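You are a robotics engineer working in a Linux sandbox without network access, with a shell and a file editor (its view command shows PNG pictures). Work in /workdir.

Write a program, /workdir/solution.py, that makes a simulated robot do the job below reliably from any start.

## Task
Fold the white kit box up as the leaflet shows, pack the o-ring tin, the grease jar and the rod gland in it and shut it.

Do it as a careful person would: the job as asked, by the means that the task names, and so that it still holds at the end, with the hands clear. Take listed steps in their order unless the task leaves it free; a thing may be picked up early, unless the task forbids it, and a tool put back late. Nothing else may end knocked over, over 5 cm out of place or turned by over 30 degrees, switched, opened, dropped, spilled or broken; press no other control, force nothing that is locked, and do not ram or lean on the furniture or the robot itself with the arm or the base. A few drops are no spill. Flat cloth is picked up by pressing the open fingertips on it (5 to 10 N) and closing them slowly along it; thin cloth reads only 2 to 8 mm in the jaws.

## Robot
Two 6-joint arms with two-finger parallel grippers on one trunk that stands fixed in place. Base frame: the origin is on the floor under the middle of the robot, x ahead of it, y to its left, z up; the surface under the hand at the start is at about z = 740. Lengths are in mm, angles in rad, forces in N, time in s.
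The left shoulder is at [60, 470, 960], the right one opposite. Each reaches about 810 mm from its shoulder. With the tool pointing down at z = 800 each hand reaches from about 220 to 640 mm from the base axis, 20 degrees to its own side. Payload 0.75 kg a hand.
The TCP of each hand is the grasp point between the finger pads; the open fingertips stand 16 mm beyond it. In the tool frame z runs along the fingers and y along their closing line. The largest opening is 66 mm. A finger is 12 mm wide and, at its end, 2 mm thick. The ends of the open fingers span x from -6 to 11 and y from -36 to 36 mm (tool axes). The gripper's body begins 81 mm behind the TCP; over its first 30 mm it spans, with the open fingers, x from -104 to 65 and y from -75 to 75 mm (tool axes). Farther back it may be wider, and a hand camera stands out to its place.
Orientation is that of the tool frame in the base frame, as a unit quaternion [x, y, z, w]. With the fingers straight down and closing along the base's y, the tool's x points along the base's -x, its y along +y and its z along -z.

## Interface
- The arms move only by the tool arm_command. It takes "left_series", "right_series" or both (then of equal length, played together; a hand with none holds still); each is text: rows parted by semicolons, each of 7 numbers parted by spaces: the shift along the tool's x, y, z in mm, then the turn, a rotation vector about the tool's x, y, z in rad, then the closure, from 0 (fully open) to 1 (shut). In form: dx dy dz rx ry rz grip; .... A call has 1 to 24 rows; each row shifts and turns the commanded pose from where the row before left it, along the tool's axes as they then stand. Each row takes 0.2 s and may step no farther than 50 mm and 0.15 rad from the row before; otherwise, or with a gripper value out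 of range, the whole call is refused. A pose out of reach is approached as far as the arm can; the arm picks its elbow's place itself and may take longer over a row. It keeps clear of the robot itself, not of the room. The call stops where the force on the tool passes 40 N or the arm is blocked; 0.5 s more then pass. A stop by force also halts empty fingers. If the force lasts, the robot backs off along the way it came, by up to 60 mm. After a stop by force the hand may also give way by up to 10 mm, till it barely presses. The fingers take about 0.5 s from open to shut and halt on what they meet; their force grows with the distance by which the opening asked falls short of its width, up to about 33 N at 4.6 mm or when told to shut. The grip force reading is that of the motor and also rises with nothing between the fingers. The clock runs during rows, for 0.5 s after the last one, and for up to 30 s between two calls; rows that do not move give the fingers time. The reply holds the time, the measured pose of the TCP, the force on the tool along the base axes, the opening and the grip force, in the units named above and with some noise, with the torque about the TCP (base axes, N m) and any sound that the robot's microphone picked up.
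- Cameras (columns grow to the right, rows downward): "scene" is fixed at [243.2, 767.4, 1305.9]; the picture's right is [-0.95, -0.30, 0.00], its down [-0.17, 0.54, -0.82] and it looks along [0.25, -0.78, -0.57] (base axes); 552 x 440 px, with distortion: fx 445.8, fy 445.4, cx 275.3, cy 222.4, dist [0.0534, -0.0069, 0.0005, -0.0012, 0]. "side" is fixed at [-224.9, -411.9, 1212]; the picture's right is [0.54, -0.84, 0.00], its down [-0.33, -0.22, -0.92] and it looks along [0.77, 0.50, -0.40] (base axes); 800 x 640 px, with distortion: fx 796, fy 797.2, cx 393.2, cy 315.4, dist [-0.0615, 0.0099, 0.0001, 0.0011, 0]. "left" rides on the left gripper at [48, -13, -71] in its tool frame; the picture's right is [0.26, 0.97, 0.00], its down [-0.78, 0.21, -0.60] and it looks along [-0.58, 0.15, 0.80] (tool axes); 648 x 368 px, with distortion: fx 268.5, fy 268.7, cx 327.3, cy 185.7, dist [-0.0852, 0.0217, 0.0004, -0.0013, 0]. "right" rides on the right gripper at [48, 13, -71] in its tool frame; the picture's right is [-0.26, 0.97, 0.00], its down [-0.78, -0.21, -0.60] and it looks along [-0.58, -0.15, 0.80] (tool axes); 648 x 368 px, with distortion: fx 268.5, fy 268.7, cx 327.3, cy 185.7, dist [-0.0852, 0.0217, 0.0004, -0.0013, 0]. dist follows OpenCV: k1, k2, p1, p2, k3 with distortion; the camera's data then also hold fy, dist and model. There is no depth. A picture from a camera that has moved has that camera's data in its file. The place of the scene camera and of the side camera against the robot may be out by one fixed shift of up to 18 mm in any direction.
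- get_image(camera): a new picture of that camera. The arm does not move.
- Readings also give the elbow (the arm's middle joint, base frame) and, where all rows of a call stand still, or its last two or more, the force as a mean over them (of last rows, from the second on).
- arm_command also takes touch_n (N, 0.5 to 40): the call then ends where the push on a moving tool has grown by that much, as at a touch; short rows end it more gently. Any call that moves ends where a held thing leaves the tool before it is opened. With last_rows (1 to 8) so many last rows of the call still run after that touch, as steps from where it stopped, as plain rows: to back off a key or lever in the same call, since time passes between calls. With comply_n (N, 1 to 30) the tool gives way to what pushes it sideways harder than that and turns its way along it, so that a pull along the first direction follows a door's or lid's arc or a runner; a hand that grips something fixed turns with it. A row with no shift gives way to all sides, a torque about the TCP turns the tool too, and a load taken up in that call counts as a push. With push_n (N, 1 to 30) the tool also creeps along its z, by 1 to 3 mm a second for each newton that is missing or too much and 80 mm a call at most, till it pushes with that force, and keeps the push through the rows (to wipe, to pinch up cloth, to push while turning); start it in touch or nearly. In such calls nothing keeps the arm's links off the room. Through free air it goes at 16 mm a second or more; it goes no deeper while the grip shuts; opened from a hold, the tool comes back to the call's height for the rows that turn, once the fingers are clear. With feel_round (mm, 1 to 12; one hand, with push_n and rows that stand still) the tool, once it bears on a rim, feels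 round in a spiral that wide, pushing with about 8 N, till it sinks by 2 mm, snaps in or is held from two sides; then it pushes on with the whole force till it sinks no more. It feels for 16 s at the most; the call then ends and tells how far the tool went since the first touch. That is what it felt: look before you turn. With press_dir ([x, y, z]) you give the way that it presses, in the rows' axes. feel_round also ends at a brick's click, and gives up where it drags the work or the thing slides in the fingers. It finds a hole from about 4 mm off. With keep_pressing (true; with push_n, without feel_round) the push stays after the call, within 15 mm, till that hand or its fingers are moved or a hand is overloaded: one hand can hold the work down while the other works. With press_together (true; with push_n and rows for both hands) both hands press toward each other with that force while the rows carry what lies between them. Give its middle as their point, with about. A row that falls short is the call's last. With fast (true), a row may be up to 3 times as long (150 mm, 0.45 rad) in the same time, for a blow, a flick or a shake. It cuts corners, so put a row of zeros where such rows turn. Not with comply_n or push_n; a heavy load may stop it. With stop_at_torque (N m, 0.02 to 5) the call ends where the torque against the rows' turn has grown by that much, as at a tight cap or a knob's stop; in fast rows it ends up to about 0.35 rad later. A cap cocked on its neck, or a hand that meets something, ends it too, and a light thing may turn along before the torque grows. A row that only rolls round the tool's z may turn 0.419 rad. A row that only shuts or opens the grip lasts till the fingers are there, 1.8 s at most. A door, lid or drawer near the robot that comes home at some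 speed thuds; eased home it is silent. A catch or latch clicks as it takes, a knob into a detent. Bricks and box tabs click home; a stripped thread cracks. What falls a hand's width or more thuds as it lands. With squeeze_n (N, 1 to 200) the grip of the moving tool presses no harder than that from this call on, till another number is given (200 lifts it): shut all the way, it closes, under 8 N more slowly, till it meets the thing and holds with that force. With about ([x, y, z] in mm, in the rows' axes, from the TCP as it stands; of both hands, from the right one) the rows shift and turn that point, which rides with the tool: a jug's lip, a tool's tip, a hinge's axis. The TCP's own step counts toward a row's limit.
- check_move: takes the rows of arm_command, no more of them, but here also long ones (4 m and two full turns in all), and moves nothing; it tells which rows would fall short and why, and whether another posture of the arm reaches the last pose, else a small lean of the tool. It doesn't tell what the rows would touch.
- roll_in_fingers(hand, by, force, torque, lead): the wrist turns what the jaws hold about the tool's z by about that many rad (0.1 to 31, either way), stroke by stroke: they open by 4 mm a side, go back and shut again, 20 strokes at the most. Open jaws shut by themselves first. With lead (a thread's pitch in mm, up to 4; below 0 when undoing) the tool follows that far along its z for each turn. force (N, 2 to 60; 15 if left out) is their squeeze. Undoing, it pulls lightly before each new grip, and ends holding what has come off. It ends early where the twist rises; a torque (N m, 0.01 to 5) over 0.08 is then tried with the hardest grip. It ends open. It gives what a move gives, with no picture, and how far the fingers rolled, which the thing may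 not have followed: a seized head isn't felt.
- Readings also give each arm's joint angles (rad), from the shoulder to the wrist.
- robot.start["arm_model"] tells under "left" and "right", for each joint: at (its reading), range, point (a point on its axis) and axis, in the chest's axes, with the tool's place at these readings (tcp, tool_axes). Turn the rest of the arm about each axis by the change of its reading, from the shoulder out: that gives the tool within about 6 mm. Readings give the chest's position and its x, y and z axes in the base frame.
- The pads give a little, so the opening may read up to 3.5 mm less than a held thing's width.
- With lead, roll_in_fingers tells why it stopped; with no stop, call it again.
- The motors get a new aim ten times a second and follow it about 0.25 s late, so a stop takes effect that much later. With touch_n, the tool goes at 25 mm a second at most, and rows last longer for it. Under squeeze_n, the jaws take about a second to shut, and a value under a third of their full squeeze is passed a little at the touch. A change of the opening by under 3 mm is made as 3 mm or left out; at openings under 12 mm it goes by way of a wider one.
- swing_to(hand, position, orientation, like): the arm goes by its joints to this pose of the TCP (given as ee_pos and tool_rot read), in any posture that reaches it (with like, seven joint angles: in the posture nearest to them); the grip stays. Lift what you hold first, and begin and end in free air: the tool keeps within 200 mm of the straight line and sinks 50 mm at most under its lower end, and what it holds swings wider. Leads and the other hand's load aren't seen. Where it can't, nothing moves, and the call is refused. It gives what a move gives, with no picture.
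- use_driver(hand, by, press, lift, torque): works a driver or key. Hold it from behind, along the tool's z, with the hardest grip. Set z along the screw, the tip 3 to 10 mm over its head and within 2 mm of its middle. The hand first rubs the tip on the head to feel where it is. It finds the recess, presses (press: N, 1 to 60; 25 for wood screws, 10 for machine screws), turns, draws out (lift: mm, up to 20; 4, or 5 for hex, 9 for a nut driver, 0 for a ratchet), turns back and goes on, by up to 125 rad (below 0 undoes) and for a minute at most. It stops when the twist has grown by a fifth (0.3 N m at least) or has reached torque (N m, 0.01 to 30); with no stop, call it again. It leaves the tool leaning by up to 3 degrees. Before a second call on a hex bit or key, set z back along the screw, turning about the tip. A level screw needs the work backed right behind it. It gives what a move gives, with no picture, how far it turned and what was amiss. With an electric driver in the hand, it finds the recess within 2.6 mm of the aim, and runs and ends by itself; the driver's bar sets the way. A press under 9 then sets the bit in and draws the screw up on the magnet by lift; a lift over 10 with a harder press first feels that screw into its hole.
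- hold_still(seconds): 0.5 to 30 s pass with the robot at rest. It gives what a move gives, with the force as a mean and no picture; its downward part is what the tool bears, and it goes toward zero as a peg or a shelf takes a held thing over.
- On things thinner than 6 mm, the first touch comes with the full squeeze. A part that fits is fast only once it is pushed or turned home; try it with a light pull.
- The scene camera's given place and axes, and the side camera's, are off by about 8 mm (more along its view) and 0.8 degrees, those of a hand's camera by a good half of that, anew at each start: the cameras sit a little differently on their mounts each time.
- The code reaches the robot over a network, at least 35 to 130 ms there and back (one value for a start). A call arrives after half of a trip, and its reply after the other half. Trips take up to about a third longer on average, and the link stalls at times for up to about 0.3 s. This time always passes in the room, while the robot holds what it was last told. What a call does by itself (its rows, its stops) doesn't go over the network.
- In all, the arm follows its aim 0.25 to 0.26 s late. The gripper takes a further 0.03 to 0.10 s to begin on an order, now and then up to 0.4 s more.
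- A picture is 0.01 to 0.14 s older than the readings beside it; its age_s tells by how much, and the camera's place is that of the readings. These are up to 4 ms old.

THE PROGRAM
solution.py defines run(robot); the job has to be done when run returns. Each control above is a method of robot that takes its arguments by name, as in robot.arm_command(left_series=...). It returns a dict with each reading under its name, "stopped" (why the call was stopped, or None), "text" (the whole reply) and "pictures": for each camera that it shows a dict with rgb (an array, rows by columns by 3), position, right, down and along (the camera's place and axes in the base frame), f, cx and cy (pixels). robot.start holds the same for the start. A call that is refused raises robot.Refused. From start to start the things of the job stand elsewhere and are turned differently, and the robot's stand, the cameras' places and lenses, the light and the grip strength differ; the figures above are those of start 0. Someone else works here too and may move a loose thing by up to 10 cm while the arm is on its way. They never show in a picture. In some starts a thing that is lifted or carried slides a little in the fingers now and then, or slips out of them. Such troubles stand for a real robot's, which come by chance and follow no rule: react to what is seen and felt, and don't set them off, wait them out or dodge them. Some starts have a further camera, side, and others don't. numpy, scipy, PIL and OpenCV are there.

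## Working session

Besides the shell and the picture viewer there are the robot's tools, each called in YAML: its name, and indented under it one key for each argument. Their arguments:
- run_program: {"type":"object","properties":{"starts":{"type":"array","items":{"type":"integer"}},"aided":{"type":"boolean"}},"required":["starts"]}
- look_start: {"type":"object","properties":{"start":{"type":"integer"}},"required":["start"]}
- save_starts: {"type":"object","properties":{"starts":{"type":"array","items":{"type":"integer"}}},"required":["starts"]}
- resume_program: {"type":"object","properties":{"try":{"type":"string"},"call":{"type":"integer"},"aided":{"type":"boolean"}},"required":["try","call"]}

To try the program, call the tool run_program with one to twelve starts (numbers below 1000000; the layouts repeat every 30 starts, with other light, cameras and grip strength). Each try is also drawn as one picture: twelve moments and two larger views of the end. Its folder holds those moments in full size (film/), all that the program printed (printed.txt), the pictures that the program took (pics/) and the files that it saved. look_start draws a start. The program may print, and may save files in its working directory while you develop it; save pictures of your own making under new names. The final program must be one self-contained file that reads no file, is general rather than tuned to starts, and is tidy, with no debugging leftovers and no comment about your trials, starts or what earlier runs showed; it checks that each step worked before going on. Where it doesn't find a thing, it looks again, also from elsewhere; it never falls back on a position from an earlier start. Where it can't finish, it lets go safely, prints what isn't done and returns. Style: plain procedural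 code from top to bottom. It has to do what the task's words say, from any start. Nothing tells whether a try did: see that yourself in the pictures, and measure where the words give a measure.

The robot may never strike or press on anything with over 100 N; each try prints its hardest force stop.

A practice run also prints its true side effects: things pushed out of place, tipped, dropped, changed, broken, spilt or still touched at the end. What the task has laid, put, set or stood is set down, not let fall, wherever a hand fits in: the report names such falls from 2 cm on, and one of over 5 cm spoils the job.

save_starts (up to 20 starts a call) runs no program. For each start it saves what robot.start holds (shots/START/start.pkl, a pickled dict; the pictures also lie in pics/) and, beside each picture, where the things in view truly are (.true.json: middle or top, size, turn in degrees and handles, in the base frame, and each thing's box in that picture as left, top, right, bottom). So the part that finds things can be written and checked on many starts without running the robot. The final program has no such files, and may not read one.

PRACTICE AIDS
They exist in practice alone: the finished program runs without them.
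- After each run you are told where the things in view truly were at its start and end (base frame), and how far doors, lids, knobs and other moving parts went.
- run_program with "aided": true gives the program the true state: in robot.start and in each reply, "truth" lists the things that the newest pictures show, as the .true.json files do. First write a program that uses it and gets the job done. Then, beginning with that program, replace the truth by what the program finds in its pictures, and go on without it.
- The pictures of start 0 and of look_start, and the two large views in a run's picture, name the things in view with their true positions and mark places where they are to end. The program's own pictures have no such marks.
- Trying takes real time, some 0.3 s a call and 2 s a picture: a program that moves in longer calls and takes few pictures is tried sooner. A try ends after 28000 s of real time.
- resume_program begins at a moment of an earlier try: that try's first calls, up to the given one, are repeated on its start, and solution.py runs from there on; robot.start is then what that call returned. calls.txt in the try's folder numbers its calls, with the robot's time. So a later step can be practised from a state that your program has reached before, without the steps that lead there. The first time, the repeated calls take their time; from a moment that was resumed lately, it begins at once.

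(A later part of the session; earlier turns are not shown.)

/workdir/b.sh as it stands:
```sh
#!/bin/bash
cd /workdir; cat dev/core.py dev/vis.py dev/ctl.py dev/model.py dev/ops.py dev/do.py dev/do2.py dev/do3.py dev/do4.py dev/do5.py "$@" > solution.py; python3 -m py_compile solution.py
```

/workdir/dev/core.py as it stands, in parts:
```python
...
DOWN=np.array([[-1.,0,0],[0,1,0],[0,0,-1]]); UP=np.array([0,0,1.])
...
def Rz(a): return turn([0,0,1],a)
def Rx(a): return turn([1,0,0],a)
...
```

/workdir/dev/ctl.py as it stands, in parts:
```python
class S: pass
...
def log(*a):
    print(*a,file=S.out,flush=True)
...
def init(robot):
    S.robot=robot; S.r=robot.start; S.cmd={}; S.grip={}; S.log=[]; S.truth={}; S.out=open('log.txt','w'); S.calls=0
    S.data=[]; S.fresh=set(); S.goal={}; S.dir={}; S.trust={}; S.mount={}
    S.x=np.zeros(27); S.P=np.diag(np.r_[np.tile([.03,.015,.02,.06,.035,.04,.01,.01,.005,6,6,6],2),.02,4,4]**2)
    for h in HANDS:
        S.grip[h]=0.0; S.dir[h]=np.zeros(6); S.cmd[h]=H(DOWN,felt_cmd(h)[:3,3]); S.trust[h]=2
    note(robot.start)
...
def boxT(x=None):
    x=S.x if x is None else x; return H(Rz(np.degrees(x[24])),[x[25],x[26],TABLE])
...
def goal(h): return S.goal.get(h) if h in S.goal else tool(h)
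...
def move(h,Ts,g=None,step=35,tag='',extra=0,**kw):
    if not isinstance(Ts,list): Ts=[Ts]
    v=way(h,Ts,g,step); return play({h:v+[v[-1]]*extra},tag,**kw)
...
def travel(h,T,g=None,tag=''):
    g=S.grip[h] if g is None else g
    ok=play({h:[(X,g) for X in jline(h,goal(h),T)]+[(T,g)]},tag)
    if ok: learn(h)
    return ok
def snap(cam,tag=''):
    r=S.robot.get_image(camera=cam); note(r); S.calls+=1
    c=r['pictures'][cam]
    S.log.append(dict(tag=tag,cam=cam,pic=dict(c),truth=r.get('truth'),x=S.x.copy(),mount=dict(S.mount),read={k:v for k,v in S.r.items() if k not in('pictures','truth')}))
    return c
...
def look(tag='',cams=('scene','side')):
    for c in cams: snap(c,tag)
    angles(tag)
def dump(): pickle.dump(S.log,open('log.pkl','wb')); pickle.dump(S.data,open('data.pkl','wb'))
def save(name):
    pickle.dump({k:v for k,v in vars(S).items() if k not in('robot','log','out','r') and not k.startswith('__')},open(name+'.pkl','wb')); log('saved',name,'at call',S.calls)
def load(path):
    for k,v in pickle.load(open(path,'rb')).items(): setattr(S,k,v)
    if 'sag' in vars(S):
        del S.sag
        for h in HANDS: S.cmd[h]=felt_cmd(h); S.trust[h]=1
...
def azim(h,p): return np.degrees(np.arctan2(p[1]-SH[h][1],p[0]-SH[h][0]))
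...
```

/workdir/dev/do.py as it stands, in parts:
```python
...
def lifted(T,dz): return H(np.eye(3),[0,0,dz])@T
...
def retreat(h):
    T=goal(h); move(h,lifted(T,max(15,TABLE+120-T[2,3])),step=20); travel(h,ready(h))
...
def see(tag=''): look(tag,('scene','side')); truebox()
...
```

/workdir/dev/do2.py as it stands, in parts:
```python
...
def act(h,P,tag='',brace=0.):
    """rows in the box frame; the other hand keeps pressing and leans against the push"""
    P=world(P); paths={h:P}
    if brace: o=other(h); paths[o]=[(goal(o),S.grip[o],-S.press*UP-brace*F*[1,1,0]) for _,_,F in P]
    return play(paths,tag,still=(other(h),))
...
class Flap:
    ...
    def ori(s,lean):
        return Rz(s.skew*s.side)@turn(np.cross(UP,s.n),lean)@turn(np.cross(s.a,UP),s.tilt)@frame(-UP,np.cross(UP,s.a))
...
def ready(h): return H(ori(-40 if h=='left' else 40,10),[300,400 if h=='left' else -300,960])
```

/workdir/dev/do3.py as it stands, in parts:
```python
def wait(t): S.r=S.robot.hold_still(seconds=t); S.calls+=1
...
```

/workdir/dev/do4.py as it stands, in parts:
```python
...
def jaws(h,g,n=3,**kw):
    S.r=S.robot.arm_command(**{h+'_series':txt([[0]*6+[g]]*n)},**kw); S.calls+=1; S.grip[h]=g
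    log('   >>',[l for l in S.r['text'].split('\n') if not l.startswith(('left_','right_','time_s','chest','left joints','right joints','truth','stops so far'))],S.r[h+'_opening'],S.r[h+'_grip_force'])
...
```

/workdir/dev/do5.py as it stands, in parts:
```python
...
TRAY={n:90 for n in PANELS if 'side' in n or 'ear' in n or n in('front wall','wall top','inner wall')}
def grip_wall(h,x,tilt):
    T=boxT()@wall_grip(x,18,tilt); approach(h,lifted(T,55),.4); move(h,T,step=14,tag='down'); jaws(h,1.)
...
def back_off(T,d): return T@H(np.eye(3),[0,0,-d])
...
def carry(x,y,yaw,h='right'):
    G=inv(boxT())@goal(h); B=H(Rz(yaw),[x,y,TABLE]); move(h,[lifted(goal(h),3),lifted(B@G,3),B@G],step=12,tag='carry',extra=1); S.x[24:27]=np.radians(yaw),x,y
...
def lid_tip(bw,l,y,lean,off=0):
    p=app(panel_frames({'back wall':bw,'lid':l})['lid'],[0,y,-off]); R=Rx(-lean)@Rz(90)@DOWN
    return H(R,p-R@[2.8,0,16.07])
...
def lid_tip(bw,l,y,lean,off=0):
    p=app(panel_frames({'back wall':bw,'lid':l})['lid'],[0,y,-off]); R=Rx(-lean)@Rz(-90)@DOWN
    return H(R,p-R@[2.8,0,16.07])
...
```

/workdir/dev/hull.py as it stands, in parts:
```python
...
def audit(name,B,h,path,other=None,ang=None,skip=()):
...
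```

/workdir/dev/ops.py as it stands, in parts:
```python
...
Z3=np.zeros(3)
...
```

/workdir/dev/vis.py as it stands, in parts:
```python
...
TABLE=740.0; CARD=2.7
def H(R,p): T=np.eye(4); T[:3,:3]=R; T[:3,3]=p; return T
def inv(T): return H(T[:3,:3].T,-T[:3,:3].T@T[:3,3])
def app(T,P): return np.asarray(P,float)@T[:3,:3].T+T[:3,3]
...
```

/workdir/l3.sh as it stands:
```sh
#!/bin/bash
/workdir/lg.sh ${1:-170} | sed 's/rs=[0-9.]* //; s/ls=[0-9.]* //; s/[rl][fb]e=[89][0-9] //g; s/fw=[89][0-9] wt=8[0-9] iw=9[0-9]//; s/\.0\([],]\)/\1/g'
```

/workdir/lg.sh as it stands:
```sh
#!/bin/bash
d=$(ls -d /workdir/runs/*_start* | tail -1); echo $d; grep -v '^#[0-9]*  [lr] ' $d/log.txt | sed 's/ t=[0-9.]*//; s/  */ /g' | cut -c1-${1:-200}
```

```bash
cd /workdir; cat dev/hull.py dev/opt2.py dev/aud4.py dev/crop.py; ls runs; ls runs/041_start26; cat runs/041_start26/log.txt | cut -c1-220
```

```text
from scipy.spatial import cKDTree, ConvexHull
BODY=[((-32,32),(-75,75),(-92,-81)),((-108,-55),(-25,25),(-138,-92)),((-60,-25),(-18,18),(-135,-110)),((28,65),(-22,22),(-92,-66)),((-28,28),(-32,32),(-225,-92))]
def corners(b): return np.array([[x,y,z] for x in b[0] for y in b[1] for z in b[2]],float)
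def fingerhull(op,s): return np.array([(x,s*(op/2+yy),z) for x,yy,z in[(-2.1,0,16),(7.7,0,16),(7.7,2,16),(-2.1,2,16),(-27,6,-50),(23,6,-50),(23,28,-50),(-27,28,-50),(-22,5,-81),(20,5,-81),(20,28,-81),(-22,28,-81)]])
def surf(V,st=7):
    out=[]
    for t in ConvexHull(V).simplices:
        a,b,c=V[t]; n=int(max(np.linalg.norm(a-b),np.linalg.norm(a-c),np.linalg.norm(c-b))/st)+1
        out+=[a+(b-a)*i/n+(c-a)*j/n for i in range(n+1) for j in range(n+1-i)]
    P=np.array(out); return P[np.unique(np.round(P/4),axis=0,return_index=True)[1]]
BP=np.vstack([surf(corners(b)) for b in BODY]); FP={s:surf(fingerhull(0,s),4) for s in(1,-1)}
def handpts(T,g,fingers=True): return app(T,np.vstack([BP]+[(FP[s]+[0,s*33*(1-g),0])[FP[s][:,2]<(99 if fingers else -45)] for s in(1,-1)]))
def boxpts(B,ang,skip=()):
    F=panel_frames(ang); out=[]
    for n,(_,_,_,P) in PANELS.items():
        if n in skip: continue
        G=np.stack(np.meshgrid(np.arange(P[:,0].min(),P[:,0].max()+.1,3),np.arange(P[:,1].min(),P[:,1].max()+.1,3)),-1).reshape(-1,2)
        G=G[[cv2.pointPolygonTest(P.astype(np.float32),tuple(map(float,g)),False)>=0 for g in G]]
        out.append(app(B@F[n],np.c_[G,np.full(len(G),1.35)]))
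    return np.vstack(out)
def plate(P): return np.linalg.norm(np.maximum(np.c_[P[:,0]-180,np.maximum(P[:,2]-833,783-P[:,2])],0),axis=1).min()
def leaflet(P): return ((600+(P[:,2]-740)*0.6-P[:,0])*0.86).min()
def audit(name,B,h,path,other=None,ang=None,skip=()):
    Q=[];D=[];pl=lf=tb=oh=bx=999
    K=cKDTree(handpts(B@other[0],other[1])) if other else None; KB=cKDTree(boxpts(B,ang,skip)) if ang is not None else None
    for T,g,*F in path:
        q,d=ik(h,B@T); Q.append(q*57.3);D.append(d); P=handpts(B@T,g); Pb=handpts(B@T,g,False)
        pl=min(pl,plate(P)); lf=min(lf,leaflet(P)); tb=min(tb,Pb[:,2].min()-740)
        if K: oh=min(oh,K.query(P)[0].min())
        if KB: bx=min(bx,KB.query(P)[0].min())
    Q=np.array(Q)
    print('%-18s %s d %3d q2 %3d q5 %3d..%3d q4 %4d q6 %4d..%4d | plate %3d leaf %3d table %3d hand %3d box %3d'%(name,h[0],max(D),Q[:,1].max(),Q[:,4].min(),Q[:,4].max(),abs(Q[:,3]).max(),Q[:,5].min(),Q[:,5].max(),pl,lf,tb,oh,bx))
for f in('core','vis','ctl','model','hull','ops','do','do2','do3','do4','do5'): exec(open(f'dev/{f}.py').read())
def margin(h,B,path):
    Q=[];D=[]
    for T in path: q,d=ik(h,B@T); Q.append(np.degrees(q)); D.append(d)
    Q=np.array(Q); jump=abs(np.diff(Q[:,[3,5]],axis=0)).max() if len(Q)>1 else 0
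    P=np.vstack([handpts(B@T,.5)[::9] for T in path[::3]+path[-1:]])
    m=dict(d=(575-max(D))/2,near=(min(D)-230)/2,q5lo=Q[:,4].min()-10,q5hi=126-Q[:,4].max(),q6=175-abs(Q[:,5]).max(),q4=175-abs(Q[:,3]).max(),jump=90-jump,plate=plate(P)/1.5,leaf=leaflet(P)/2)
    return m
def best(name,fn,lo,hi,n=700):
    rng=np.random.default_rng(0); lo=np.array(lo,float); hi=np.array(hi,float); b=(-1e9,None,None)
    for i in range(n):
        v=rng.uniform(lo,hi) if i<n//2 else np.clip(b[1]+rng.normal(size=len(lo))*(hi-lo)*.06,lo,hi)
        B=H(Rz(v[2]),[v[0],v[1],740]); m={}
        for h,path in fn(v[3:]): m|={h[0]+k:x for k,x in margin(h,B,path).items()}
        s=min(m.values())-.03*abs(v[2])
        if s>b[0]: b=(s,v,m)
    print(name,np.round(b[1]),{k:round(x) for k,x in sorted(b[2].items(),key=lambda t:t[1])[:5]})
if __name__=='__main__':
    hold=('right',[wall_grip(0,18,12)]); lo=[340,30,-30]; hi=[420,120,30]
    best('tip',lambda u:[hold,('left',[T for T,g,F in tip_path(np.linspace(0,90,10),u[0],u[1])])],lo+[-40,-15],hi+[40,20])
    for s in(1,-1):
        for fl in(1,-1): best('wing %d %d'%(s,fl),lambda u:[hold,('left',[wing_pose(s,t,47,fl,u[0],37,272) for t in np.linspace(0,152,12)])],lo+[0],hi+[30])
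    for fl in(1,-1): best('flap %d'%fl,lambda u:[hold,('left',[flap_pose(t,47,fl,0,u[0]) for t in np.linspace(0,108,12)])],lo+[-20],hi+[20])
for f in('core','vis','ctl','model','hull','ops','do','do2','do3','do4','do5'): exec(open(f'dev/{f}.py').read())
for cx,cy in((340,30),(340,70),(340,-10)):
    B=H(np.eye(3),[cx,cy,740]); print(cx,cy); hold=(wall_grip(0,18,12),.87)
    audit('hold',B,'right',[hold])
    for fl in(0,1): audit('tip %d'%fl,B,'left',tip_path(np.linspace(0,90,10),flip=fl))
    for s in(1,-1):
        for fl in(1,-1):
            for tilt in (15,30):
                n=('right' if s>0 else 'left')+' lid wing'
                audit('wing %d %d %d'%(s,fl,tilt),B,'left',[(wing_pose(s,t,47,fl,tilt),1.) for t in np.linspace(0,152,12)],hold,TRAY|{'back wall':47},(n,))
    for fl in(1,-1): audit('flap %d'%fl,B,'left',[(flap_pose(t,47,fl),1.) for t in np.linspace(0,110,12)],hold,TRAY|{'back wall':47,'right lid wing':88,'left lid wing':88},('lid flap',))
import sys,glob,cv2; sys.path.insert(0,'/workdir/dev'); from mont import mont
d=sorted(glob.glob('/workdir/runs/*_start*'))[-1] if sys.argv[1]=='.' else glob.glob('/workdir/runs/%s_start*'%sys.argv[1])[0]
cols,w=int(sys.argv[2]),int(sys.argv[3]); ims=[];L=[]; box=None
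for a in sys.argv[4:]:
    if ',' in a: box=[int(v) for v in a.split(',')]; continue
    if a=='-': box=None; continue
    f=glob.glob(d+'/pics/%s_*.png'%a)[0]; im=cv2.imread(f); ims.append(im[box[1]:box[3],box[0]:box[2]] if box else im); L.append(f.split('/')[-1][:-4])
cv2.imwrite('/workdir/v/m.png',mont(ims,cols,w,L))
003_start0
004_start11
005_start0
005_start12
005_start26
005_start7
006_start14
007_start14
008_start26
009_start26
010_start26
011_start26
012_start26
013_start26
014_start26
015_start26
016_start26
016_start3
017_start26
018_start26
019_start26
020_start26
021_start26
022_start26
023_start26
024_start26
025_start26
026_start26
027_start26
028_start26
029_start26
030_start26
031_start26
032_start26
033_start26
034_start26
035_start26
036_start26
037_start26
038_start26
039_start26
040_start26
041_start26
back2.pkl
calls.txt
data.pkl
film
film.png
held.pkl
log.pkl
log.txt
over.pkl
pics
printed.txt
solution.py
   >> [] 33.3 0.0
#342  r t=667.8 box [ -2.1 -83.8 119.7] err [-1.5 -0.6 -0.3] F [-1.5, -3.6, -8.4] op 33.3 d 518
#343  r t=671.2 box [  26.3 -357.6  218.1] err [-1.   0.4 -1.9] F [10.8, 8.1, 2.7] op 33.3 d 325
#344  l t=674.3 box [-14.7 -83.  119.2] err [-0.2  0.2 -0.8] F [-9.5, 20.4, -1.3] op 40.0 d 547
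#345  l t=675.3 box [-15.7 -83.7  88.9] err [-1.2 -0.5 -0.4] F [1.6, -4.4, 5.1] op 40.0 d 542
#346 down l t=676.8 box [-14.3 -82.2  34.1] err [ 0.2  1.  -0.3] F [2.5, -5.4, 4.7] op 40.0 d 537
   >> [] 8.3 26.9
#348 tip l t=683.8 box [-14.7 125.7 170.1] err [-0.3  0.3  0.2] F [-7.2, 1.2, 9.3] op 8.6 d 338
   [tipped] #351 [376.0, 148.0, 828.0] -13.0 90 rs=90.0 rbe=90 ls=89.7 lbe=90 fw=90 wt=85 iw=95 bw=90 rlw=80 llw=81
#352 back l t=692.9 box [-12.6 -82.5  33.9] err [ 1.8  0.7 -0.4] F [-8.5, 18.4, 3.0] op 8.3 d 537
   >> [] 33.3 0.0
#354  l t=695.5 box [-11.3 -84.3 103.8] err [ 3.2 -1.1 -0.5] F [-1.2, 2.1, -5.9] op 33.3 d 544
   [back] #356 [355.0, 56.0, 741.0] -12.0 0 rs=90.0 rbe=89 ls=89.7 lbe=90 fw=90 wt=85 iw=95 bw=34 rlw=80 llw=81
saved back2 at call 356
#357  l t=701.3 box [-22.6 326.2 258.8] err [ 0.8 -0.1 -1.2] F [13.5, -0.3, 1.3] op 33.3 d 401
#358  r t=704.9 box [ -1.7 -83.3 118.6] err [-1.1 -0.1 -1.4] F [-9.0, -19.9, -1.9] op 39.5 d 519
#359  r t=706.0 box [ -1.6 -82.8  88. ] err [-1.   0.4 -1.3] F [2.3, 6.1, 5.7] op 39.5 d 514
#360 down r t=707.5 box [ -1.6 -83.7  33.4] err [-1.  -0.5 -0.9] F [2.8, 4.8, 4.9] op 39.5 d 510
   >> [] 8.3 27.0
saved held at call 361
#362  l t=712.0 box [  0.4 324.   99.6] err [ 0.4 -0.   1.6] F [-6.8, -2.8, 4.7] op 0.0 d 414
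#363  l t=713.5 box [  0.3 271.3  82.6] err [ 0.3  0.2 -0.3] F [4.1, 1.4, 3.5] op 0.0 d 397
#364 raise l t=716.9 box [  2.9 102.6 200.6] err [2.9 2.3 0.5] F [-5.8, 4.0, -4.1] op 0.0 d 405
   [raised] #366 [354.0, 55.0, 742.0] -12.0 0 rs=90.0 ls=89.6 lbe=90 fw=90 wt=85 iw=95 bw=86 l=6 rlw=80 llw=81 lf=101
#367 over l t=719.4 box [  3.9  41.2 188. ] err [3.9 3.7 0. ] F [-10.1, 9.8, 1.3] op 0.0 d 431
   [over] #369 [354.0, 55.0, 742.0] -12.0 0 rs=90.0 rbe=90 ls=89.6 fw=90 wt=85 iw=95 bw=90 l=25 rlw=80 llw=81 lf=101
saved over at call 369
   >> [] 23.4 0.1
#371  r t=722.8 box [ -2.1 -84.2  74.4] err [-1.5 -1.  -1.9] F [-1.2, -3.5, -8.3] op 23.4 d 513
#372  r t=724.9 box [  -1.  -203.1   84.5] err [-0.4  0.1 -1.8] F [8.2, 14.2, -5.0] op 23.4 d 401
#373  r t=726.2 box [  -0.8 -204.1  119.4] err [-0.2 -0.9 -0.6] F [-1.3, -2.5, -9.1] op 23.4 d 407
#374  r t=729.6 box [  18.5 -360.5  219.8] err [-1.7 -0.8 -0.2] F [11.3, 9.2, 0.6] op 23.4 d 325
   [free] #376 [318.0, -87.0, 741.0] -15.0 0 rbe=90 ls=89.6 lbe=90 fw=90 wt=85 iw=94 bw=57 l=10 rlw=80 llw=81 lf=101
#377 over l t=732.2 box [  2.1 -11.9 146.4] err [ 2.1  2.1 -0.7] F [-9.8, 11.2, 1.4] op 0.0 d 455
   [55] #379 [314.0, -94.0, 741.0] -15.0 0 rs=90.0 rbe=90 ls=89.6 lbe=90 fw=90 wt=85 bw=65 l=12 rlw=80 llw=81 lf=101
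#380 down l t=734.6 box [  2.3 -35.6  99.2] err [2.3 1.8 0.8] F [-9.9, 12.5, 2.5] op 0.0 d 470
   [78] #382 [307.0, -116.0, 741.0] -15.0 0 rs=90.0 rbe=90 ls=89.6 lbe=90 fw=90 wt=85 bw=64 l=11 rlw=80 llw=81 lf=101
#383 down l t=737.1 box [  1.6 -35.8  64. ] err [ 1.6  5.4 -7.1] F [-7.2, 12.6, 6.6] op 0.0 d 474
   [90] #386 [305.0, -123.0, 745.0] -15.0 3 rs=90.0 rbe=90 ls=89.6 lbe=90 fw=90 wt=85 bw=31 l=55 rlw=80 llw=81 lf=101
#387  l t=742.3 box [  3.3 -40.6 120.1] err [3.3 0.6 0.1] F [-0.3, 1.8, -7.1] op 0.0 d 480
#388  l t=746.0 box [-123.9  326.6  220.9] err [1.4 1.6 0.9] F [11.8, -4.5, 0.6] op 0.0 d 295
   [shut] #390 [305.0, -123.0, 741.0] -15.0 0 rs=90.0 rbe=90 ls=89.6 lbe=90 fw=90 wt=85 iw=94 l=28 rlw=80 llw=81 lf=101
```

```bash
cd /workdir; ls runs/041_start26/pics | head -40; ls start0/pics; ls v | head -80; cat shots/26/pics/*scene.true.json 2>/dev/null | head -c 5000
```

```text
398_scene.json
398_scene.png
408_side.json
408_side.png
409_scene.json
409_scene.png
413_scene.json
413_scene.png
414_side.json
414_side.png
423_side.json
423_side.png
424_scene.json
424_scene.png
426_side.json
426_side.png
427_scene.json
427_scene.png
433_side.json
433_side.png
434_scene.json
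434_scene.png
436_side.json
436_side.png
437_scene.json
437_scene.png
439_side.json
439_side.png
440_scene.json
440_scene.png
443_side.json
443_side.png
444_scene.json
444_scene.png
447_scene.json
447_scene.png
448_side.json
448_side.png
000_left.json
000_left.png
000_right.json
000_right.png
000_scene.json
000_scene.png
000_side.json
000_side.png
a.png
b.png
kin.pkl
lay0.png
lay1.png
leaf.png
m.png
scenes0.png
scenes1.png
top_raw.png
{"time_s": 0.0, "things": [{"name": "white kit box", "centre": [388.0, 42.0, 741.0], "size": [193.0, 173.0, 3.0], "yaw": -6.0, "tilt": 0, "foot_top_z": [740.0, 743.0], "box": [225, 210, 341, 296]}, {"name": "o-ring tin", "centre": [306.0, -241.0, 751.0], "size": [53.0, 53.0, 23.0], "yaw": -98.0, "tilt": 0, "foot_top_z": [740.0, 763.0], "box": [336, 156, 358, 177]}, {"name": "white kit box inside", "top": [388.0, 44.0, 743.0], "size": [166.0, 136.0], "yaw": -6.0}, {"name": "grease jar", "centre": [536.0, -163.0, 752.0], "size": [41.0, 41.0, 24.0], "yaw": 99.0, "tilt": 0, "foot_top_z": [740.0, 764.0], "box": [238, 162, 256, 181]}, {"name": "rod gland", "centre": [406.0, -210.0, 751.0], "size": [45.0, 45.0, 22.0], "yaw": -26.0, "tilt": 0, "foot_top_z": [740.0, 762.0], "box": [295, 162, 313, 177]}, {"name": "white kit box left side", "centre": [265.0, 54.0, 741.0], "moves": "turns", "axis": [0.1, 1.0, 0.0], "pivot": [292.0, 52.0, 741.0], "now": 0.0, "shut_open": [90.0, 0.0], "box": [316, 234, 365, 303]}, {"name": "white kit box back wall", "centre": [399.0, 155.0, 741.0], "moves": "turns", "axis": [1.0, -0.1, 0.0], "pivot": [396.0, 129.0, 741.0], "now": -0.0, "shut_open": [90.0, 0.0], "box": [213, 267, 316, 319]}, {"name": "white kit box front wall", "centre": [377.0, -70.0, 741.0], "moves": "turns", "axis": [-1.0, 0.1, 0.0], "pivot": [380.0, -44.0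, 741.0], "now": -0.0, "shut_open": [90.0, 0.0], "box": [258, 194, 348, 232]}, {"name": "white kit box left back ear", "centre": [276.0, 166.0, 741.0], "handles": [[289.0, 188.0, 741.0]], "moves": "turns", "axis": [1.0, -0.1, 0.0], "pivot": [273.0, 137.0, 741.0], "now": 0.0, "shut_open": [90.0, 0.0], "box": [308, 295, 342, 327]}, {"name": "white kit box left front ear", "centre": [255.0, -58.0, 741.0], "handles": [[263.0, -81.0, 741.0]], "moves": "turns", "axis": [-1.0, 0.1, 0.0], "pivot": [257.0, -28.0, 741.0], "now": -0.0, "shut_open": [90.0, 0.0], "box": [342, 214, 368, 239]}, {"name": "white kit box wall top", "centre": [374.0, -100.0, 741.0], "moves": "turns", "axis": [-1.0, 0.1, 0.0], "pivot": [374.0, -97.0, 741.0], "now": -0.0, "shut_open": [90.0, 0.0], "box": [268, 193, 347, 215]}, {"name": "white kit box right side", "centre": [511.0, 30.0, 741.0], "moves": "turns", "axis": [-0.1, -1.0, 0.0], "pivot": [484.0, 33.0, 741.0], "now": 0.0, "shut_open": [90.0, 0.0], "box": [203, 205, 258, 267]}, {"name": "white kit box inner wall", "centre": [371.0, -129.0, 741.0], "handles": [[369.0, -147.0, 741.0]], "moves": "turns", "axis": [-1.0, 0.1, 0.0], "pivot": [374.0, -103.0, 741.0], "now": -0.0, "shut_open": [90.0, 0.0], "box": [270, 180, 351, 213]}, {"name": "white kit box right back ear", "centre": [521.0, 142.0, 741.0], "handles": [[519.0, 165.0, 741.0]], "moves": "turns", "axis": [1.0, -0.1, 0.0], "pivot": [519.0, 113.0, 741.0], "now": 0.0, "shut_open": [90.0, 0.0], "box": [194, 259, 225, 289]}, {"name": "white kit box right front ear", "centre": [499.0, -82.0, 741.0], "handles": [[493.0, -104.0, 741.0]], "moves": "turns", "axis": [-1.0, 0.1, 0.0], "pivot": [503.0, -52.0, 741.0], "now": -0.0, "shut_open": [90.0, 0.0], "box": [238, 189, 266, 210]}, {"name": "white kit box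 lid", "centre": [410.0, 263.0, 741.0], "moves": "turns", "axis": [1.0, -0.1, 0.0], "pivot": [402.0, 181.0, 741.0], "now": 0.0, "shut_open": [90.0, 0.0], "box": [173, 288, 305, 401]}]}
```

View /workdir/runs/041_start26/film.png

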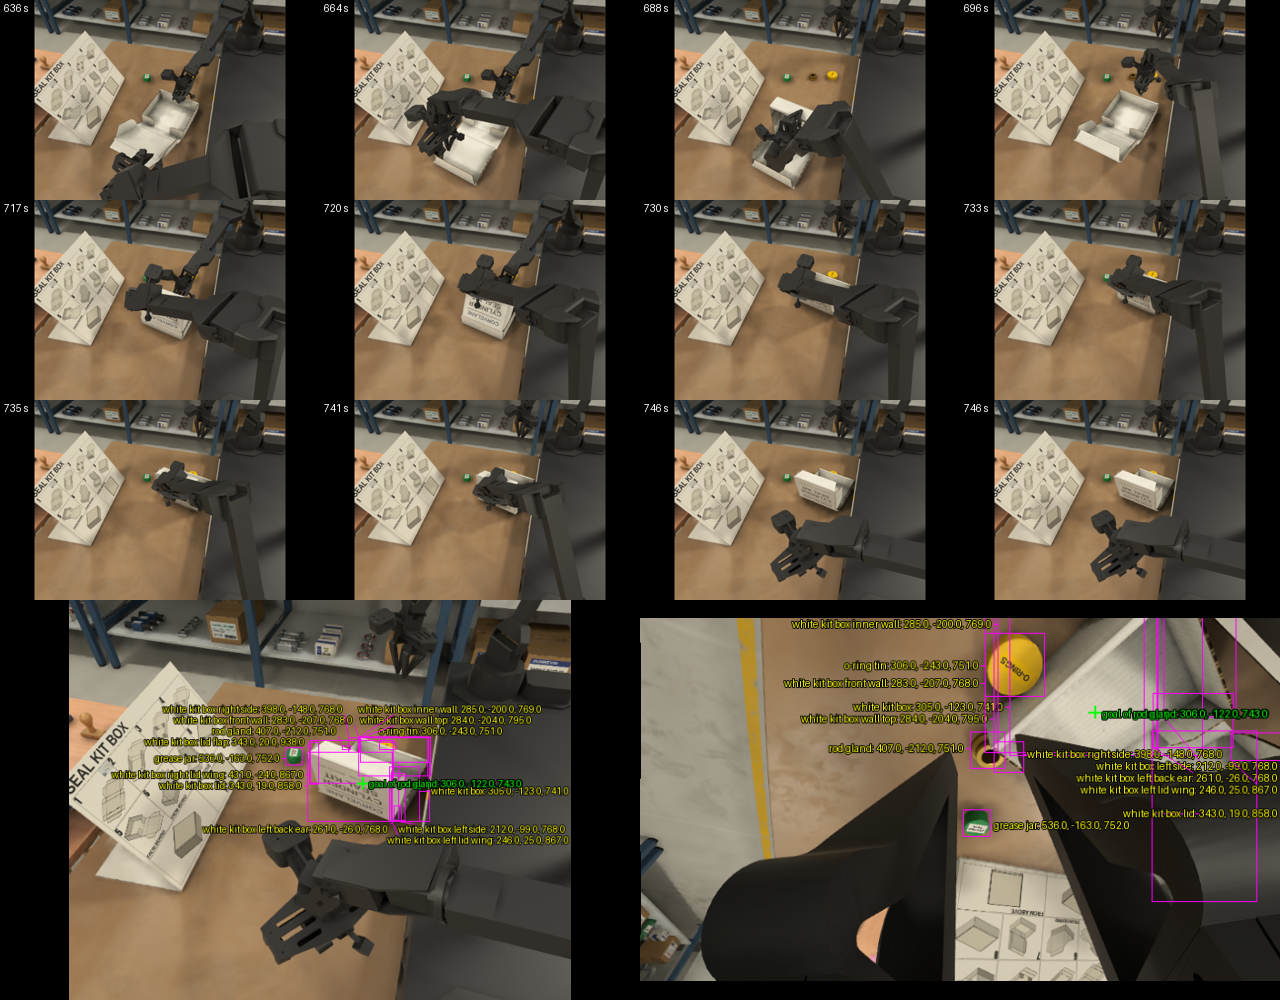

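```bash
cd /workdir; cat > dev/do6.py <<'EOF'
ITEMS={'o-ring tin':(53,23),'grease jar':(41,24),'rod gland':(45,22)}
def item_grip(p,az,tilt,z=11.): R=ori(az,tilt); return H(R,np.array([p[0],p[1],TABLE+z])-R@[2.8,0,9])
def pack(name,slot):
    h='right'; d,hh=ITEMS[name]; p=np.array(S.truth[name]['centre']); T=item_grip(p,azim(h,p),8)
    travel(h,lifted(T,75),0.); snap(h); move(h,T,step=14,tag='down'); jaws(h,1.,5); snap(h)
    q=app(boxT(),[*slot,0]); G=item_grip(q,np.degrees(S.x[24])+90,8,11+CARD)
    move(h,lifted(T,75),step=15,tag='lift'); travel(h,lifted(G,72)); look('above',('side',h))
    move(h,[lifted(G,10)],step=14); move(h,lifted(G,-1),step=4,extra=1,tag='set'); look('set',('side',h)); log(S.truth[name])
    jaws(h,1-(d+11)/66); move(h,lifted(G,75),step=15); look('packed',(h,)); log(S.truth[name],app(inv(boxT()),S.truth[name]['centre']))
def stop_pose(y=-89,z=36,tilt=48,flip=1): R=Rx(tilt)@Rz(90*flip)@DOWN; return H(R,np.array([0,y,z])-R@[2.8,0,16.07])
def shut(bw):
    T=boxT()@stop_pose(); travel('right',lifted(back_off(T,40),40),0.); move('right',[back_off(T,15),T],step=10,tag='stop'); look('stop',('side','right'))
    h='left'; P=[(lid_tip(b,0,272,l,3),1.,Z3) for b,l in zip(np.linspace(bw,90,14),np.linspace(72,45,14))]
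    T=boxT()@lid_tip(bw-7,0,272,74,3); travel(h,back_off(T,55),1.); move(h,T,step=15)
    act(h,P,'raise'); look('raised',('side','scene'))
    act(h,[(lid_tip(90,l,272,45-l*.2,2),1.,Z3) for l in np.linspace(0,27,7)],'over'); look('over',('side','scene')); save('over')
    act(h,[(lid_tip(90,l,272,45-l*.2,1),1.,Z3) for l in np.linspace(27,55,8)],'over'); look('55',('side','scene'))
    act(h,[(lid_tip(90,l,272,45-l*.2,0),1.,Z3) for l in np.linspace(55,72,6)],'down'); look('72',('side','scene','right'))
    act(h,[(lid_tip(90,l,272,45-l*.2,0),1.,Z3) for l in np.linspace(72,80,4)],'down'); look('80',('side','scene','right'))
    act(h,[(lid_tip(90,l,272,45-l*.2,0),1.,-(l-80)*.6*UP) for l in np.linspace(80,90,7)],'down'); wait(3); look('90',('side','scene','right')); save('down')
    retreat(h); see('shut'); move('right',back_off(goal('right'),30)); retreat('right'); see('end'); wait(10); see('end')
EOF
sed -i 's#dev/do5.py#dev/do5.py dev/do6.py#' b.sh
cat > dev/aud5.py <<'EOF'
for f in('core','vis','ctl','model','hull','ops','do','do2','do3','do4','do5','do6'): exec(open(f'dev/{f}.py').read())
for cx,cy,yaw in((340,-30,-15),(350,-10,-20),(340,0,-30)):
    B=H(Rz(yaw),[cx,cy,740]); print(cx,cy,yaw)
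    for fl in(1,-1):
        st=(stop_pose(flip=fl),0.)
        audit('stop %d'%fl,B,'right',[st],None,TRAY|{'back wall':90,'lid':70,'lid flap':100},('front wall','wall top','inner wall'))
        audit('lid',B,'left',[(lid_tip(90,l,272,45-l*.2,0),1.) for l in np.linspace(0,90,7)],st)
    audit('raise',B,'left',[(lid_tip(b,0,272,l,3),1.) for b,l in zip(np.linspace(27,90,8),np.linspace(74,45,8))])
    for slot in((-42,22),(42,22),(0,-25),(-50,0),(0,0),(50,0)):
        for az in(90,45,0):
            audit('slot %s %d'%(slot,az),B,'right',[(H(np.eye(3),[0,0,-740])@item_grip(slot,az,8,13.7),.05)],None,TRAY|{'back wall':34},('base',))
    break
EOF
python3 dev/aud5.py
```

```text
340 -30 -15
stop 1             r d 297 q2  26 q5  31.. 31 q4  131 q6 -158..-158 | plate  38 leaf 232 table  44 hand 999 box   4
lid                l d 539 q2  48 q5  49.. 55 q4   52 q6  -94.. -62 | plate  99 leaf 222 table 100 hand   8 box 999
stop -1            r d 294 q2  27 q5  32.. 32 q4  132 q6   19..  19 | plate  37 leaf 232 table  25 hand 999 box   4
lid                l d 539 q2  48 q5  49.. 55 q4   52 q6  -94.. -62 | plate  99 leaf 222 table 100 hand  51 box 999
raise              l d 450 q2  42 q5  55.. 80 q4   75 q6 -148.. -95 | plate 176 leaf 122 table  44 hand 999 box 999
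slot (-42, 22) 90  r d 506 q2  45 q5  48.. 48 q4    2 q6  -14.. -14 | plate  42 leaf 229 table  65 hand 999 box   2
slot (-42, 22) 45  r d 510 q2  46 q5  50.. 50 q4    5 q6   37..  37 | plate  49 leaf 238 table  65 hand 999 box   1
slot (-42, 22) 0   r d 526 q2  49 q5  59.. 59 q4    9 q6   85..  85 | plate  47 leaf 235 table  65 hand 999 box   8
slot (42, 22) 90   r d 531 q2  50 q5  53.. 53 q4    3 q6  -23.. -23 | plate 123 leaf 159 table  65 hand 999 box   2
slot (42, 22) 45   r d 532 q2  50 q5  54.. 54 q4    4 q6   27..  27 | plate 130 leaf 168 table  65 hand 999 box   7
slot (42, 22) 0    r d 547 q2  53 q5  62.. 62 q4    8 q6   75..  75 | plate 128 leaf 165 table  65 hand 999 box  10
slot (0, -25) 90   r d 472 q2  40 q5  43.. 43 q4    3 q6  -21.. -21 | plate  70 leaf 205 table  65 hand 999 box  26
slot (0, -25) 45   r d 474 q2  40 q5  44.. 44 q4    5 q6   31..  31 | plate  77 leaf 213 table  65 hand 999 box   2
slot (0, -25) 0    r d 490 q2  43 q5  51.. 51 q4    9 q6   80..  80 | plate  75 leaf 210 table  65 hand 999 box   2
slot (-50, 0) 90   r d 483 q2  41 q5  44.. 44 q4    2 q6  -14.. -14 | plate  29 leaf 241 table  65 hand 999 box   0
slot (-50, 0) 45   r d 486 q2  42 q5  46.. 46 q4    6 q6   38..  38 | plate  36 leaf 249 table  65 hand 999 box   0
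slot (-50, 0) 0    r d 503 q2  45 q5  55.. 55 q4    9 q6   86..  86 | plate  34 leaf 246 table  65 hand 999 box  22
slot (0, 0) 90     r d 496 q2  44 q5  47.. 47 q4    3 q6  -20.. -20 | plate  77 leaf 199 table  65 hand 999 box  26
slot (0, 0) 45     r d 498 q2  44 q5  48.. 48 q4    5 q6   32..  32 | plate  84 leaf 208 table  65 hand 999 box  22
slot (0, 0) 0      r d 514 q2  47 q5  56.. 56 q4    9 q6   80..  80 | plate  82 leaf 205 table  65 hand 999 box  24
slot (50, 0) 90    r d 514 q2  47 q5  50.. 50 q4    4 q6  -26.. -26 | plate 125 leaf 158 table  65 hand 999 box   0
slot (50, 0) 45    r d 514 q2  47 q5  50.. 50 q4    4 q6   25..  25 | plate 132 leaf 166 table  65 hand 999 box   1
slot (50, 0) 0     r d 529 q2  49 q5  58.. 58 q4    8 q6   74..  74 | plate 130 leaf 163 table  65 hand 999 box  24
```

```bash
cd /workdir; sed -i 's/np.degrees(S.x\[24\])+90,8,11+CARD/np.degrees(S.x[24]),8,11+CARD/; s/tilt=48,flip=1/tilt=46,flip=-1/' dev/do6.py; cat > dev/e24.py <<'EOF'
def run(robot):
    init(robot)
    try:
        load('/workdir/runs/041_start26/back2.pkl'); travel('left',H(ori(-90,30),[400,380,1000]))
        grip_wall('right',0,12); carry(365,-10,-15); jaws('right',.4); move('right',lifted(goal('right'),70)); see('carried')
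        for n,s in zip(ITEMS,((-50,-8),(3,14),(52,-8))): pack(n,s)
        travel('right',ready('right')); see('packed'); save('packed')
        shut(S.truth['back wall']['now']-2)
    finally: dump()
EOF
./b.sh dev/e24.py
```

```text
(no output)
```

resume_program:
  try: "041_start26"
  call: 356
  aided: true

```text
start 26: the program ran to its end; ended at 806 s after 80 calls; force stops 1, the hardest at 40 N; side effects: kit box front is still touched; kit box lid is still touched; picture: runs/042_start26/film.png
truly, at the start (base frame, mm): white kit box middle [388.0, 42.0, 741.0], turned -6.0 degrees; o-ring tin middle [306.0, -241.0, 751.0], turned -98.0 degrees; white kit box inside top [388.0, 44.0, 743.0], turned -6.0 degrees; grease jar middle [536.0, -163.0, 752.0], turned 99.0 degrees; rod gland middle [406.0, -210.0, 751.0], turned -26.0 degrees; white kit box left side middle [265.0, 54.0, 741.0], turned to 0.0 degrees (shut 90.0, open 0.0); white kit box back wall middle [399.0, 155.0, 741.0], turned to -0.0 degrees (shut 90.0, open 0.0); white kit box front wall middle [377.0, -70.0, 741.0], turned to -0.0 degrees (shut 90.0, open 0.0); white kit box left back ear middle [276.0, 166.0, 741.0], turned to 0.0 degrees (shut 90.0, open 0.0); white kit box left front ear middle [255.0, -58.0, 741.0], turned to -0.0 degrees (shut 90.0, open 0.0); white kit box wall top middle [374.0, -100.0, 741.0], turned to -0.0 degrees (shut 90.0, open 0.0); white kit box right side middle [511.0, 30.0, 741.0], turned to 0.0 degrees (shut 90.0, open 0.0); white kit box inner wall middle [371.0, -129.0, 741.0], turned to -0.0 degrees (shut 90.0, open 0.0); white kit box right back ear middle [521.0, 142.0, 741.0], turned to 0.0 degrees (shut 90.0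, open 0.0); white kit box right front ear middle [499.0, -82.0, 741.0], turned to -0.0 degrees (shut 90.0, open 0.0); white kit box lid middle [410.0, 263.0, 741.0], turned to 0.0 degrees (shut 90.0, open 0.0)
truly, at the end (base frame, mm): white kit box middle [377.0, -13.0, 758.0], turned -17.0 degrees; o-ring tin middle [323.0, -13.0, 768.0], turned -158.0 degrees; rod gland middle [423.0, -42.0, 768.0], turned -78.0 degrees; white kit box front wall middle [351.0, -99.0, 768.0], turned to 89.8 degrees (shut 90.0, open 0.0); white kit box wall top middle [350.0, -101.0, 794.0], turned to 85.1 degrees (shut 90.0, open 0.0); white kit box inner wall middle [353.0, -93.0, 770.0], turned to 94.0 degrees (shut 90.0, open 0.0); white kit box lid flap middle [358.0, -74.0, 908.0], turned to 101.2 degrees (shut 90.0, open 0.0); white kit box lid middle [379.0, -3.0, 877.0], turned to 39.7 degrees (shut 90.0, open 0.0); white kit box right lid wing middle [468.0, -46.0, 864.0], turned to 76.3 degrees (shut 90.0, open 0.0); white kit box left lid wing middle [283.0, 10.0, 864.0], turned to 78.0 degrees (shut 90.0, open 0.0); white kit box left side middle [282.0, 10.0, 784.0], turned to 88.8 degrees (shut 90.0, open 0.0); white kit box right side middle [468.0, -46.0, 784.0], turned to 88.8 degrees (shut 90.0, open 0.0); white kit box back wall middle [399.0, 63.0, 801.0], turned to 90.9 degrees (shut 90.0, open 0.0); white kit box right back ear middle [462.0, 35.0, 799.0], turned to 102.6 degrees (shut 90.0, open 0.0); white kit box left back ear middle [331.0, 74.0, 799.0], turned to 102.6 degrees (shut 90.0, open 0.0); leaflet middle [739.0, 79.0, 873.0], turned -87.0 degrees
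truly, parts that move: white kit box left side turns from 90 (shut) to 0 (open) degrees: 0 at the start, 0 to 89.7 on the way, 88.8 at the end; white kit box back wall turns from 90 (shut) to 0 (open) degrees: -0 at the start, -0 to 90.9 on the way, 90.9 at the end; white kit box front wall turns from 90 (shut) to 0 (open) degrees: -0 at the start, -0 to 90.5 on the way, 89.8 at the end; white kit box left back ear turns from 90 (shut) to 0 (open) degrees: 0 at the start, 0 to 102.6 on the way, 102.6 at the end; white kit box left front ear turns from 90 (shut) to 0 (open) degrees: -0 at the start, -0 to 89.6 on the way, 89.6 at the end; white kit box wall top turns from 90 (shut) to 0 (open) degrees: -0 at the start, -0 to 85.4 on the way, 85.1 at the end; white kit box right side turns from 90 (shut) to 0 (open) degrees: 0 at the start, 0 to 90 on the way, 88.8 at the end; white kit box inner wall turns from 90 (shut) to 0 (open) degrees: -0 at the start, -0 to 96 on the way, 94 at the end
```

```bash
cd /workdir; ./l3.sh 210
```

```text
/workdir/runs/042_start26
#360 down r box [ -2.3 -83.7 33.7] err [-1.7 -0.5 -0.6] F [1.7, 5, 4.9] op 39.5 d 510
 >> [] 8.3 27.2
#362 carry r box [ 17.1 -147. 32.8] err [-1.4 -1.5 -1.5] F [4.2, 7.5, -3] op 8.3 d 459
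 >> [] 39.5 0.1
 [carried] #366 [364, -11, 741] -15.0 0  bw=34 llw=81 lf=101
#369 down r box [ 2.7 -235.7 21.3] err [-1.6 0.2 1. ] F [5, 2.5, 6.1] op 66.0 d 310
 >> [] 50.7 26.8
#372 lift r box [ 4.1 -236.3 94.7] err [-0.2 -0.4 -0.6] F [-1.7, -1.8, -10.8] op 50.7 d 318
 [above] #375 [364, -11, 741] -15.0 0  bw=34 rlw=80 llw=81 lf=101
#377 set r box [-49.3 -11. 23.3] err [-0.8 -3. 1.3] F [-7.2, -16.6, 9.4] op 50.7 d 522
 [set] #379 [364, -11, 741] -15.0 0  bw=34 llw=81 lf=101
{'name': 'o-ring tin', 'centre': [313, -9, 755], 'size': [53, 53, 23], 'yaw': -156, 'tilt': 0, 'foot_top_z': [743, 766]}
 >> [] 63.7 0.0
 [packed] #382 [364, -11, 741] -15.0 0  bw=34 llw=81 lf=101
{'name': 'o-ring tin', 'centre': [313, -9, 754], 'size': [53, 53, 23], 'yaw': -156, 'tilt': 0, 'foot_top_z': [743, 766]} [-49.8 -11.3 14. ]
#385 down r box [ 205.7 -100.7 20.5] err [-0.8 0.5 0.2] F [5.6, 4.2, 4.9] op 63.7 d 541
 >> [] 38.2 27.5
#388 lift r box [ 206.8 -101.8 92.2] err [ 0.3 -0.6 -3.1] F [-3.3, -2.1, -8.8] op 38.2 d 545
 [above] #391 [364, -11, 741] -15.0 0  bw=34 rlw=80 llw=81 lf=101
#393 set r box [ 3.8 11.3 22.2] err [-0.7 -2.7 0.2] F [-6.1, -10.1, 9] op 38.2 d 556
 [set] #395 [364, -11, 741] -15.0 0  bw=34 rlw=80 lf=101
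{'name': 'grease jar', 'centre': [369, -1, 755], 'size': [41, 41, 24], 'yaw': 51, 'tilt': 0, 'foot_top_z': [743, 767]}
 >> [] 52.3 0.2
 [packed] #398 [364, -11, 741] -15.0 0  bw=34 rlw=80 lf=101
{'name': 'grease jar', 'centre': [369, -1, 755], 'size': [41, 41, 24], 'yaw': 51, 'tilt': 0, 'foot_top_z': [743, 767]} [ 2.2 11. 15. ]
#401 down r box [ 92.3 -180.2 20. ] err [-0.7 -0.1 -0.3] F [2.7, 2.1, 4.6] op 66.0 d 407
 >> [] 45.0 27.1
#404 lift r box [ 91.9 -180.8 93. ] err [-1.1 -0.6 -2.3] F [-2.2, -0.7, -11.2] op 45.0 d 413
 [above] #407 [364, -11, 741] -15.0 0  bw=34 rlw=80 llw=81 lf=101
#409 set r box [52.8 -8.8 21.5] err [-0.7 -0.8 -0.5] F [2, 2.9, 6.2] op 45.0 d 551
 [set] #411 [364, -11, 741] -15.0 0  bw=34 rlw=80 lf=101
{'name': 'rod gland', 'centre': [411, -33, 754], 'size': [45, 45, 22], 'yaw': -78, 'tilt': 0, 'foot_top_z': [743, 765]}
 >> [] 55.9 0.2
 [packed] #414 [364, -11, 741] -15.0 0  bw=34 rlw=80 lf=101
{'name': 'rod gland', 'centre': [412, -33, 754], 'size': [45, 45, 22], 'yaw': -78, 'tilt': 0, 'foot_top_z': [743, 765]} [52.1 -8.8 14. ]
 [packed] #417 [364, -11, 741] -15.0 0  bw=34 rlw=80 llw=81 lf=101
saved packed at call 417
#420 stop r box [ 1.2 -104.7 43.4] err [ 1.2 -2.2 -1.8] F [-6.8, -9, 7.2] op 65.8 d 329
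 [stop] #422 [364, -11, 741] -15.0 0  bw=34 llw=81 lf=101
#425 raise l box [ 2.3 103.7 200.7] err [2.3 3.4 0.6] F [-11.6, 9, 0.5] op 0.0 d 456
 [raised] #427 [365, -9, 741] -15.0 0  bw=86 l=6 rlw=80 llw=81 lf=101
#428 over l box [ 3.1 41.3 188.5] err [3.1 3.8 0.5] F [-11.7, 13.7, -0.5] op 0.0 d 486
 [over] #430 [365, -8, 741] -15.0 0  bw=90 l=27 rlw=80 llw=81 lf=101
saved over at call 430
#431 over l box [ 11.2 -9.7 181.1] err [11.2 4.3 34.1] F [-12.1, 25.4, 21.6] op 0.0 d 514
 [55] #433 [373, -11, 753] -16.0 8  bw=91 l=40 rlw=76 llw=78 lf=101
 >> ['stopped in row 4 (left hand): the force on the tool passed its limit at 40 N (the readings are from after the stop); the commanded pose is now the measured one']
#434 stopped l box [ 15.4 -18.7 184.9] err [15.4 14.6 73.2] F [11.6, -10, 4.6] op 0.5 d 526
#434 down l box [ 15.4 -18.7 184.9] err [0. 0. 0.] F [11.6, -10, 4.6] op 0.5 d 521
 [abort] #436 [377, -13, 758] -17.0 11 rbe=103 lbe=103  bw=91 l=40 rlw=76 llw=78 lf=101
```

View /workdir/runs/042_start26/film.png

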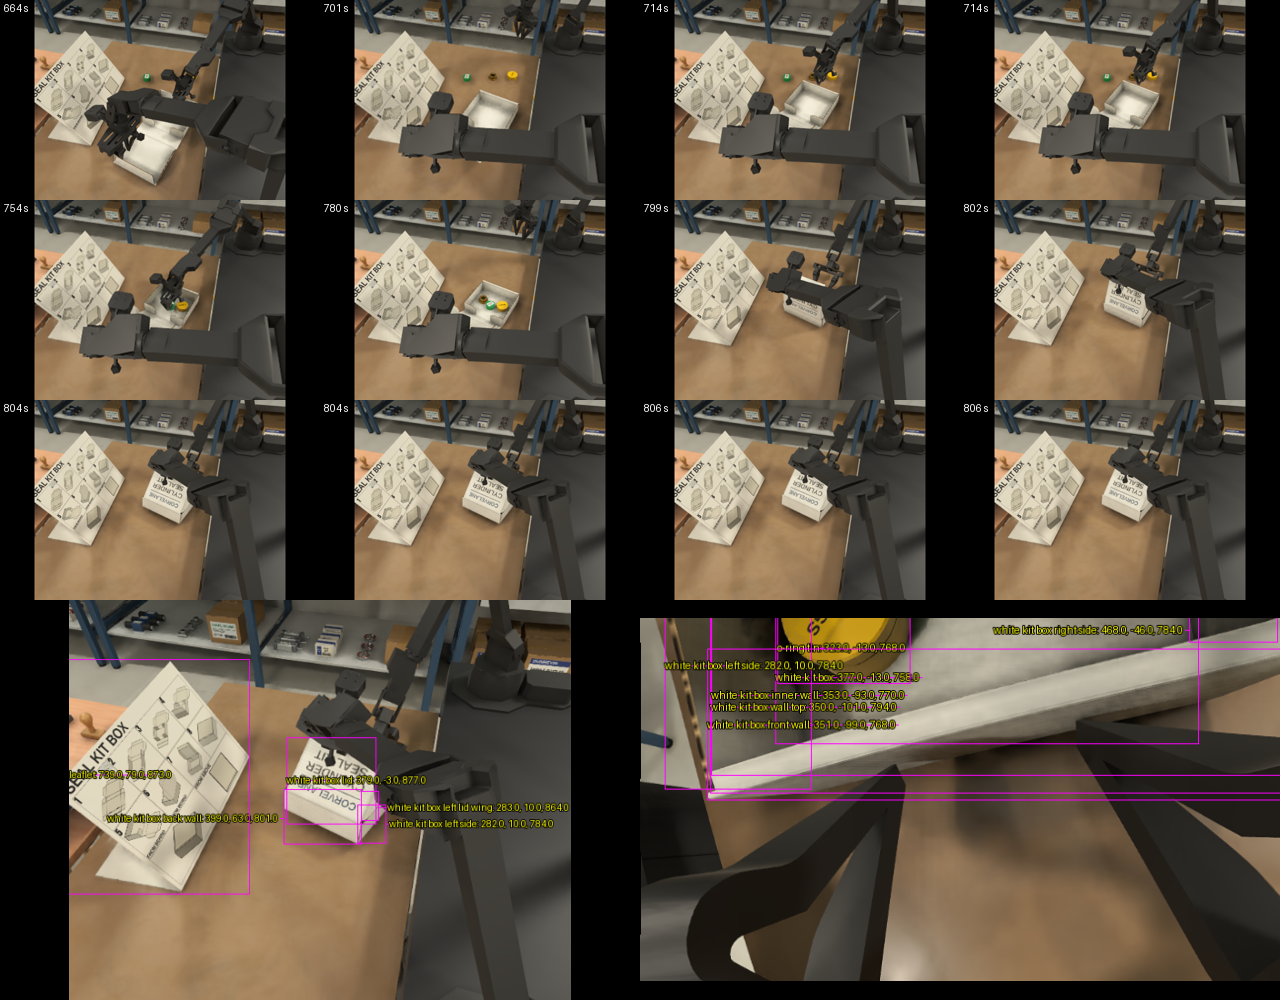

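```bash
cd /workdir; ls runs/042_start26/pics | grep png | tail -14
```

```text
473_right.png
476_right.png
478_scene.png
479_side.png
483_side.png
484_right.png
488_side.png
489_scene.png
491_side.png
492_scene.png
494_side.png
495_scene.png
497_scene.png
498_side.png
```

```bash
cd /workdir; python3 dev/crop.py . 2 700 200,220,520,460 491 494 498 479
```

```text
(no output)
```

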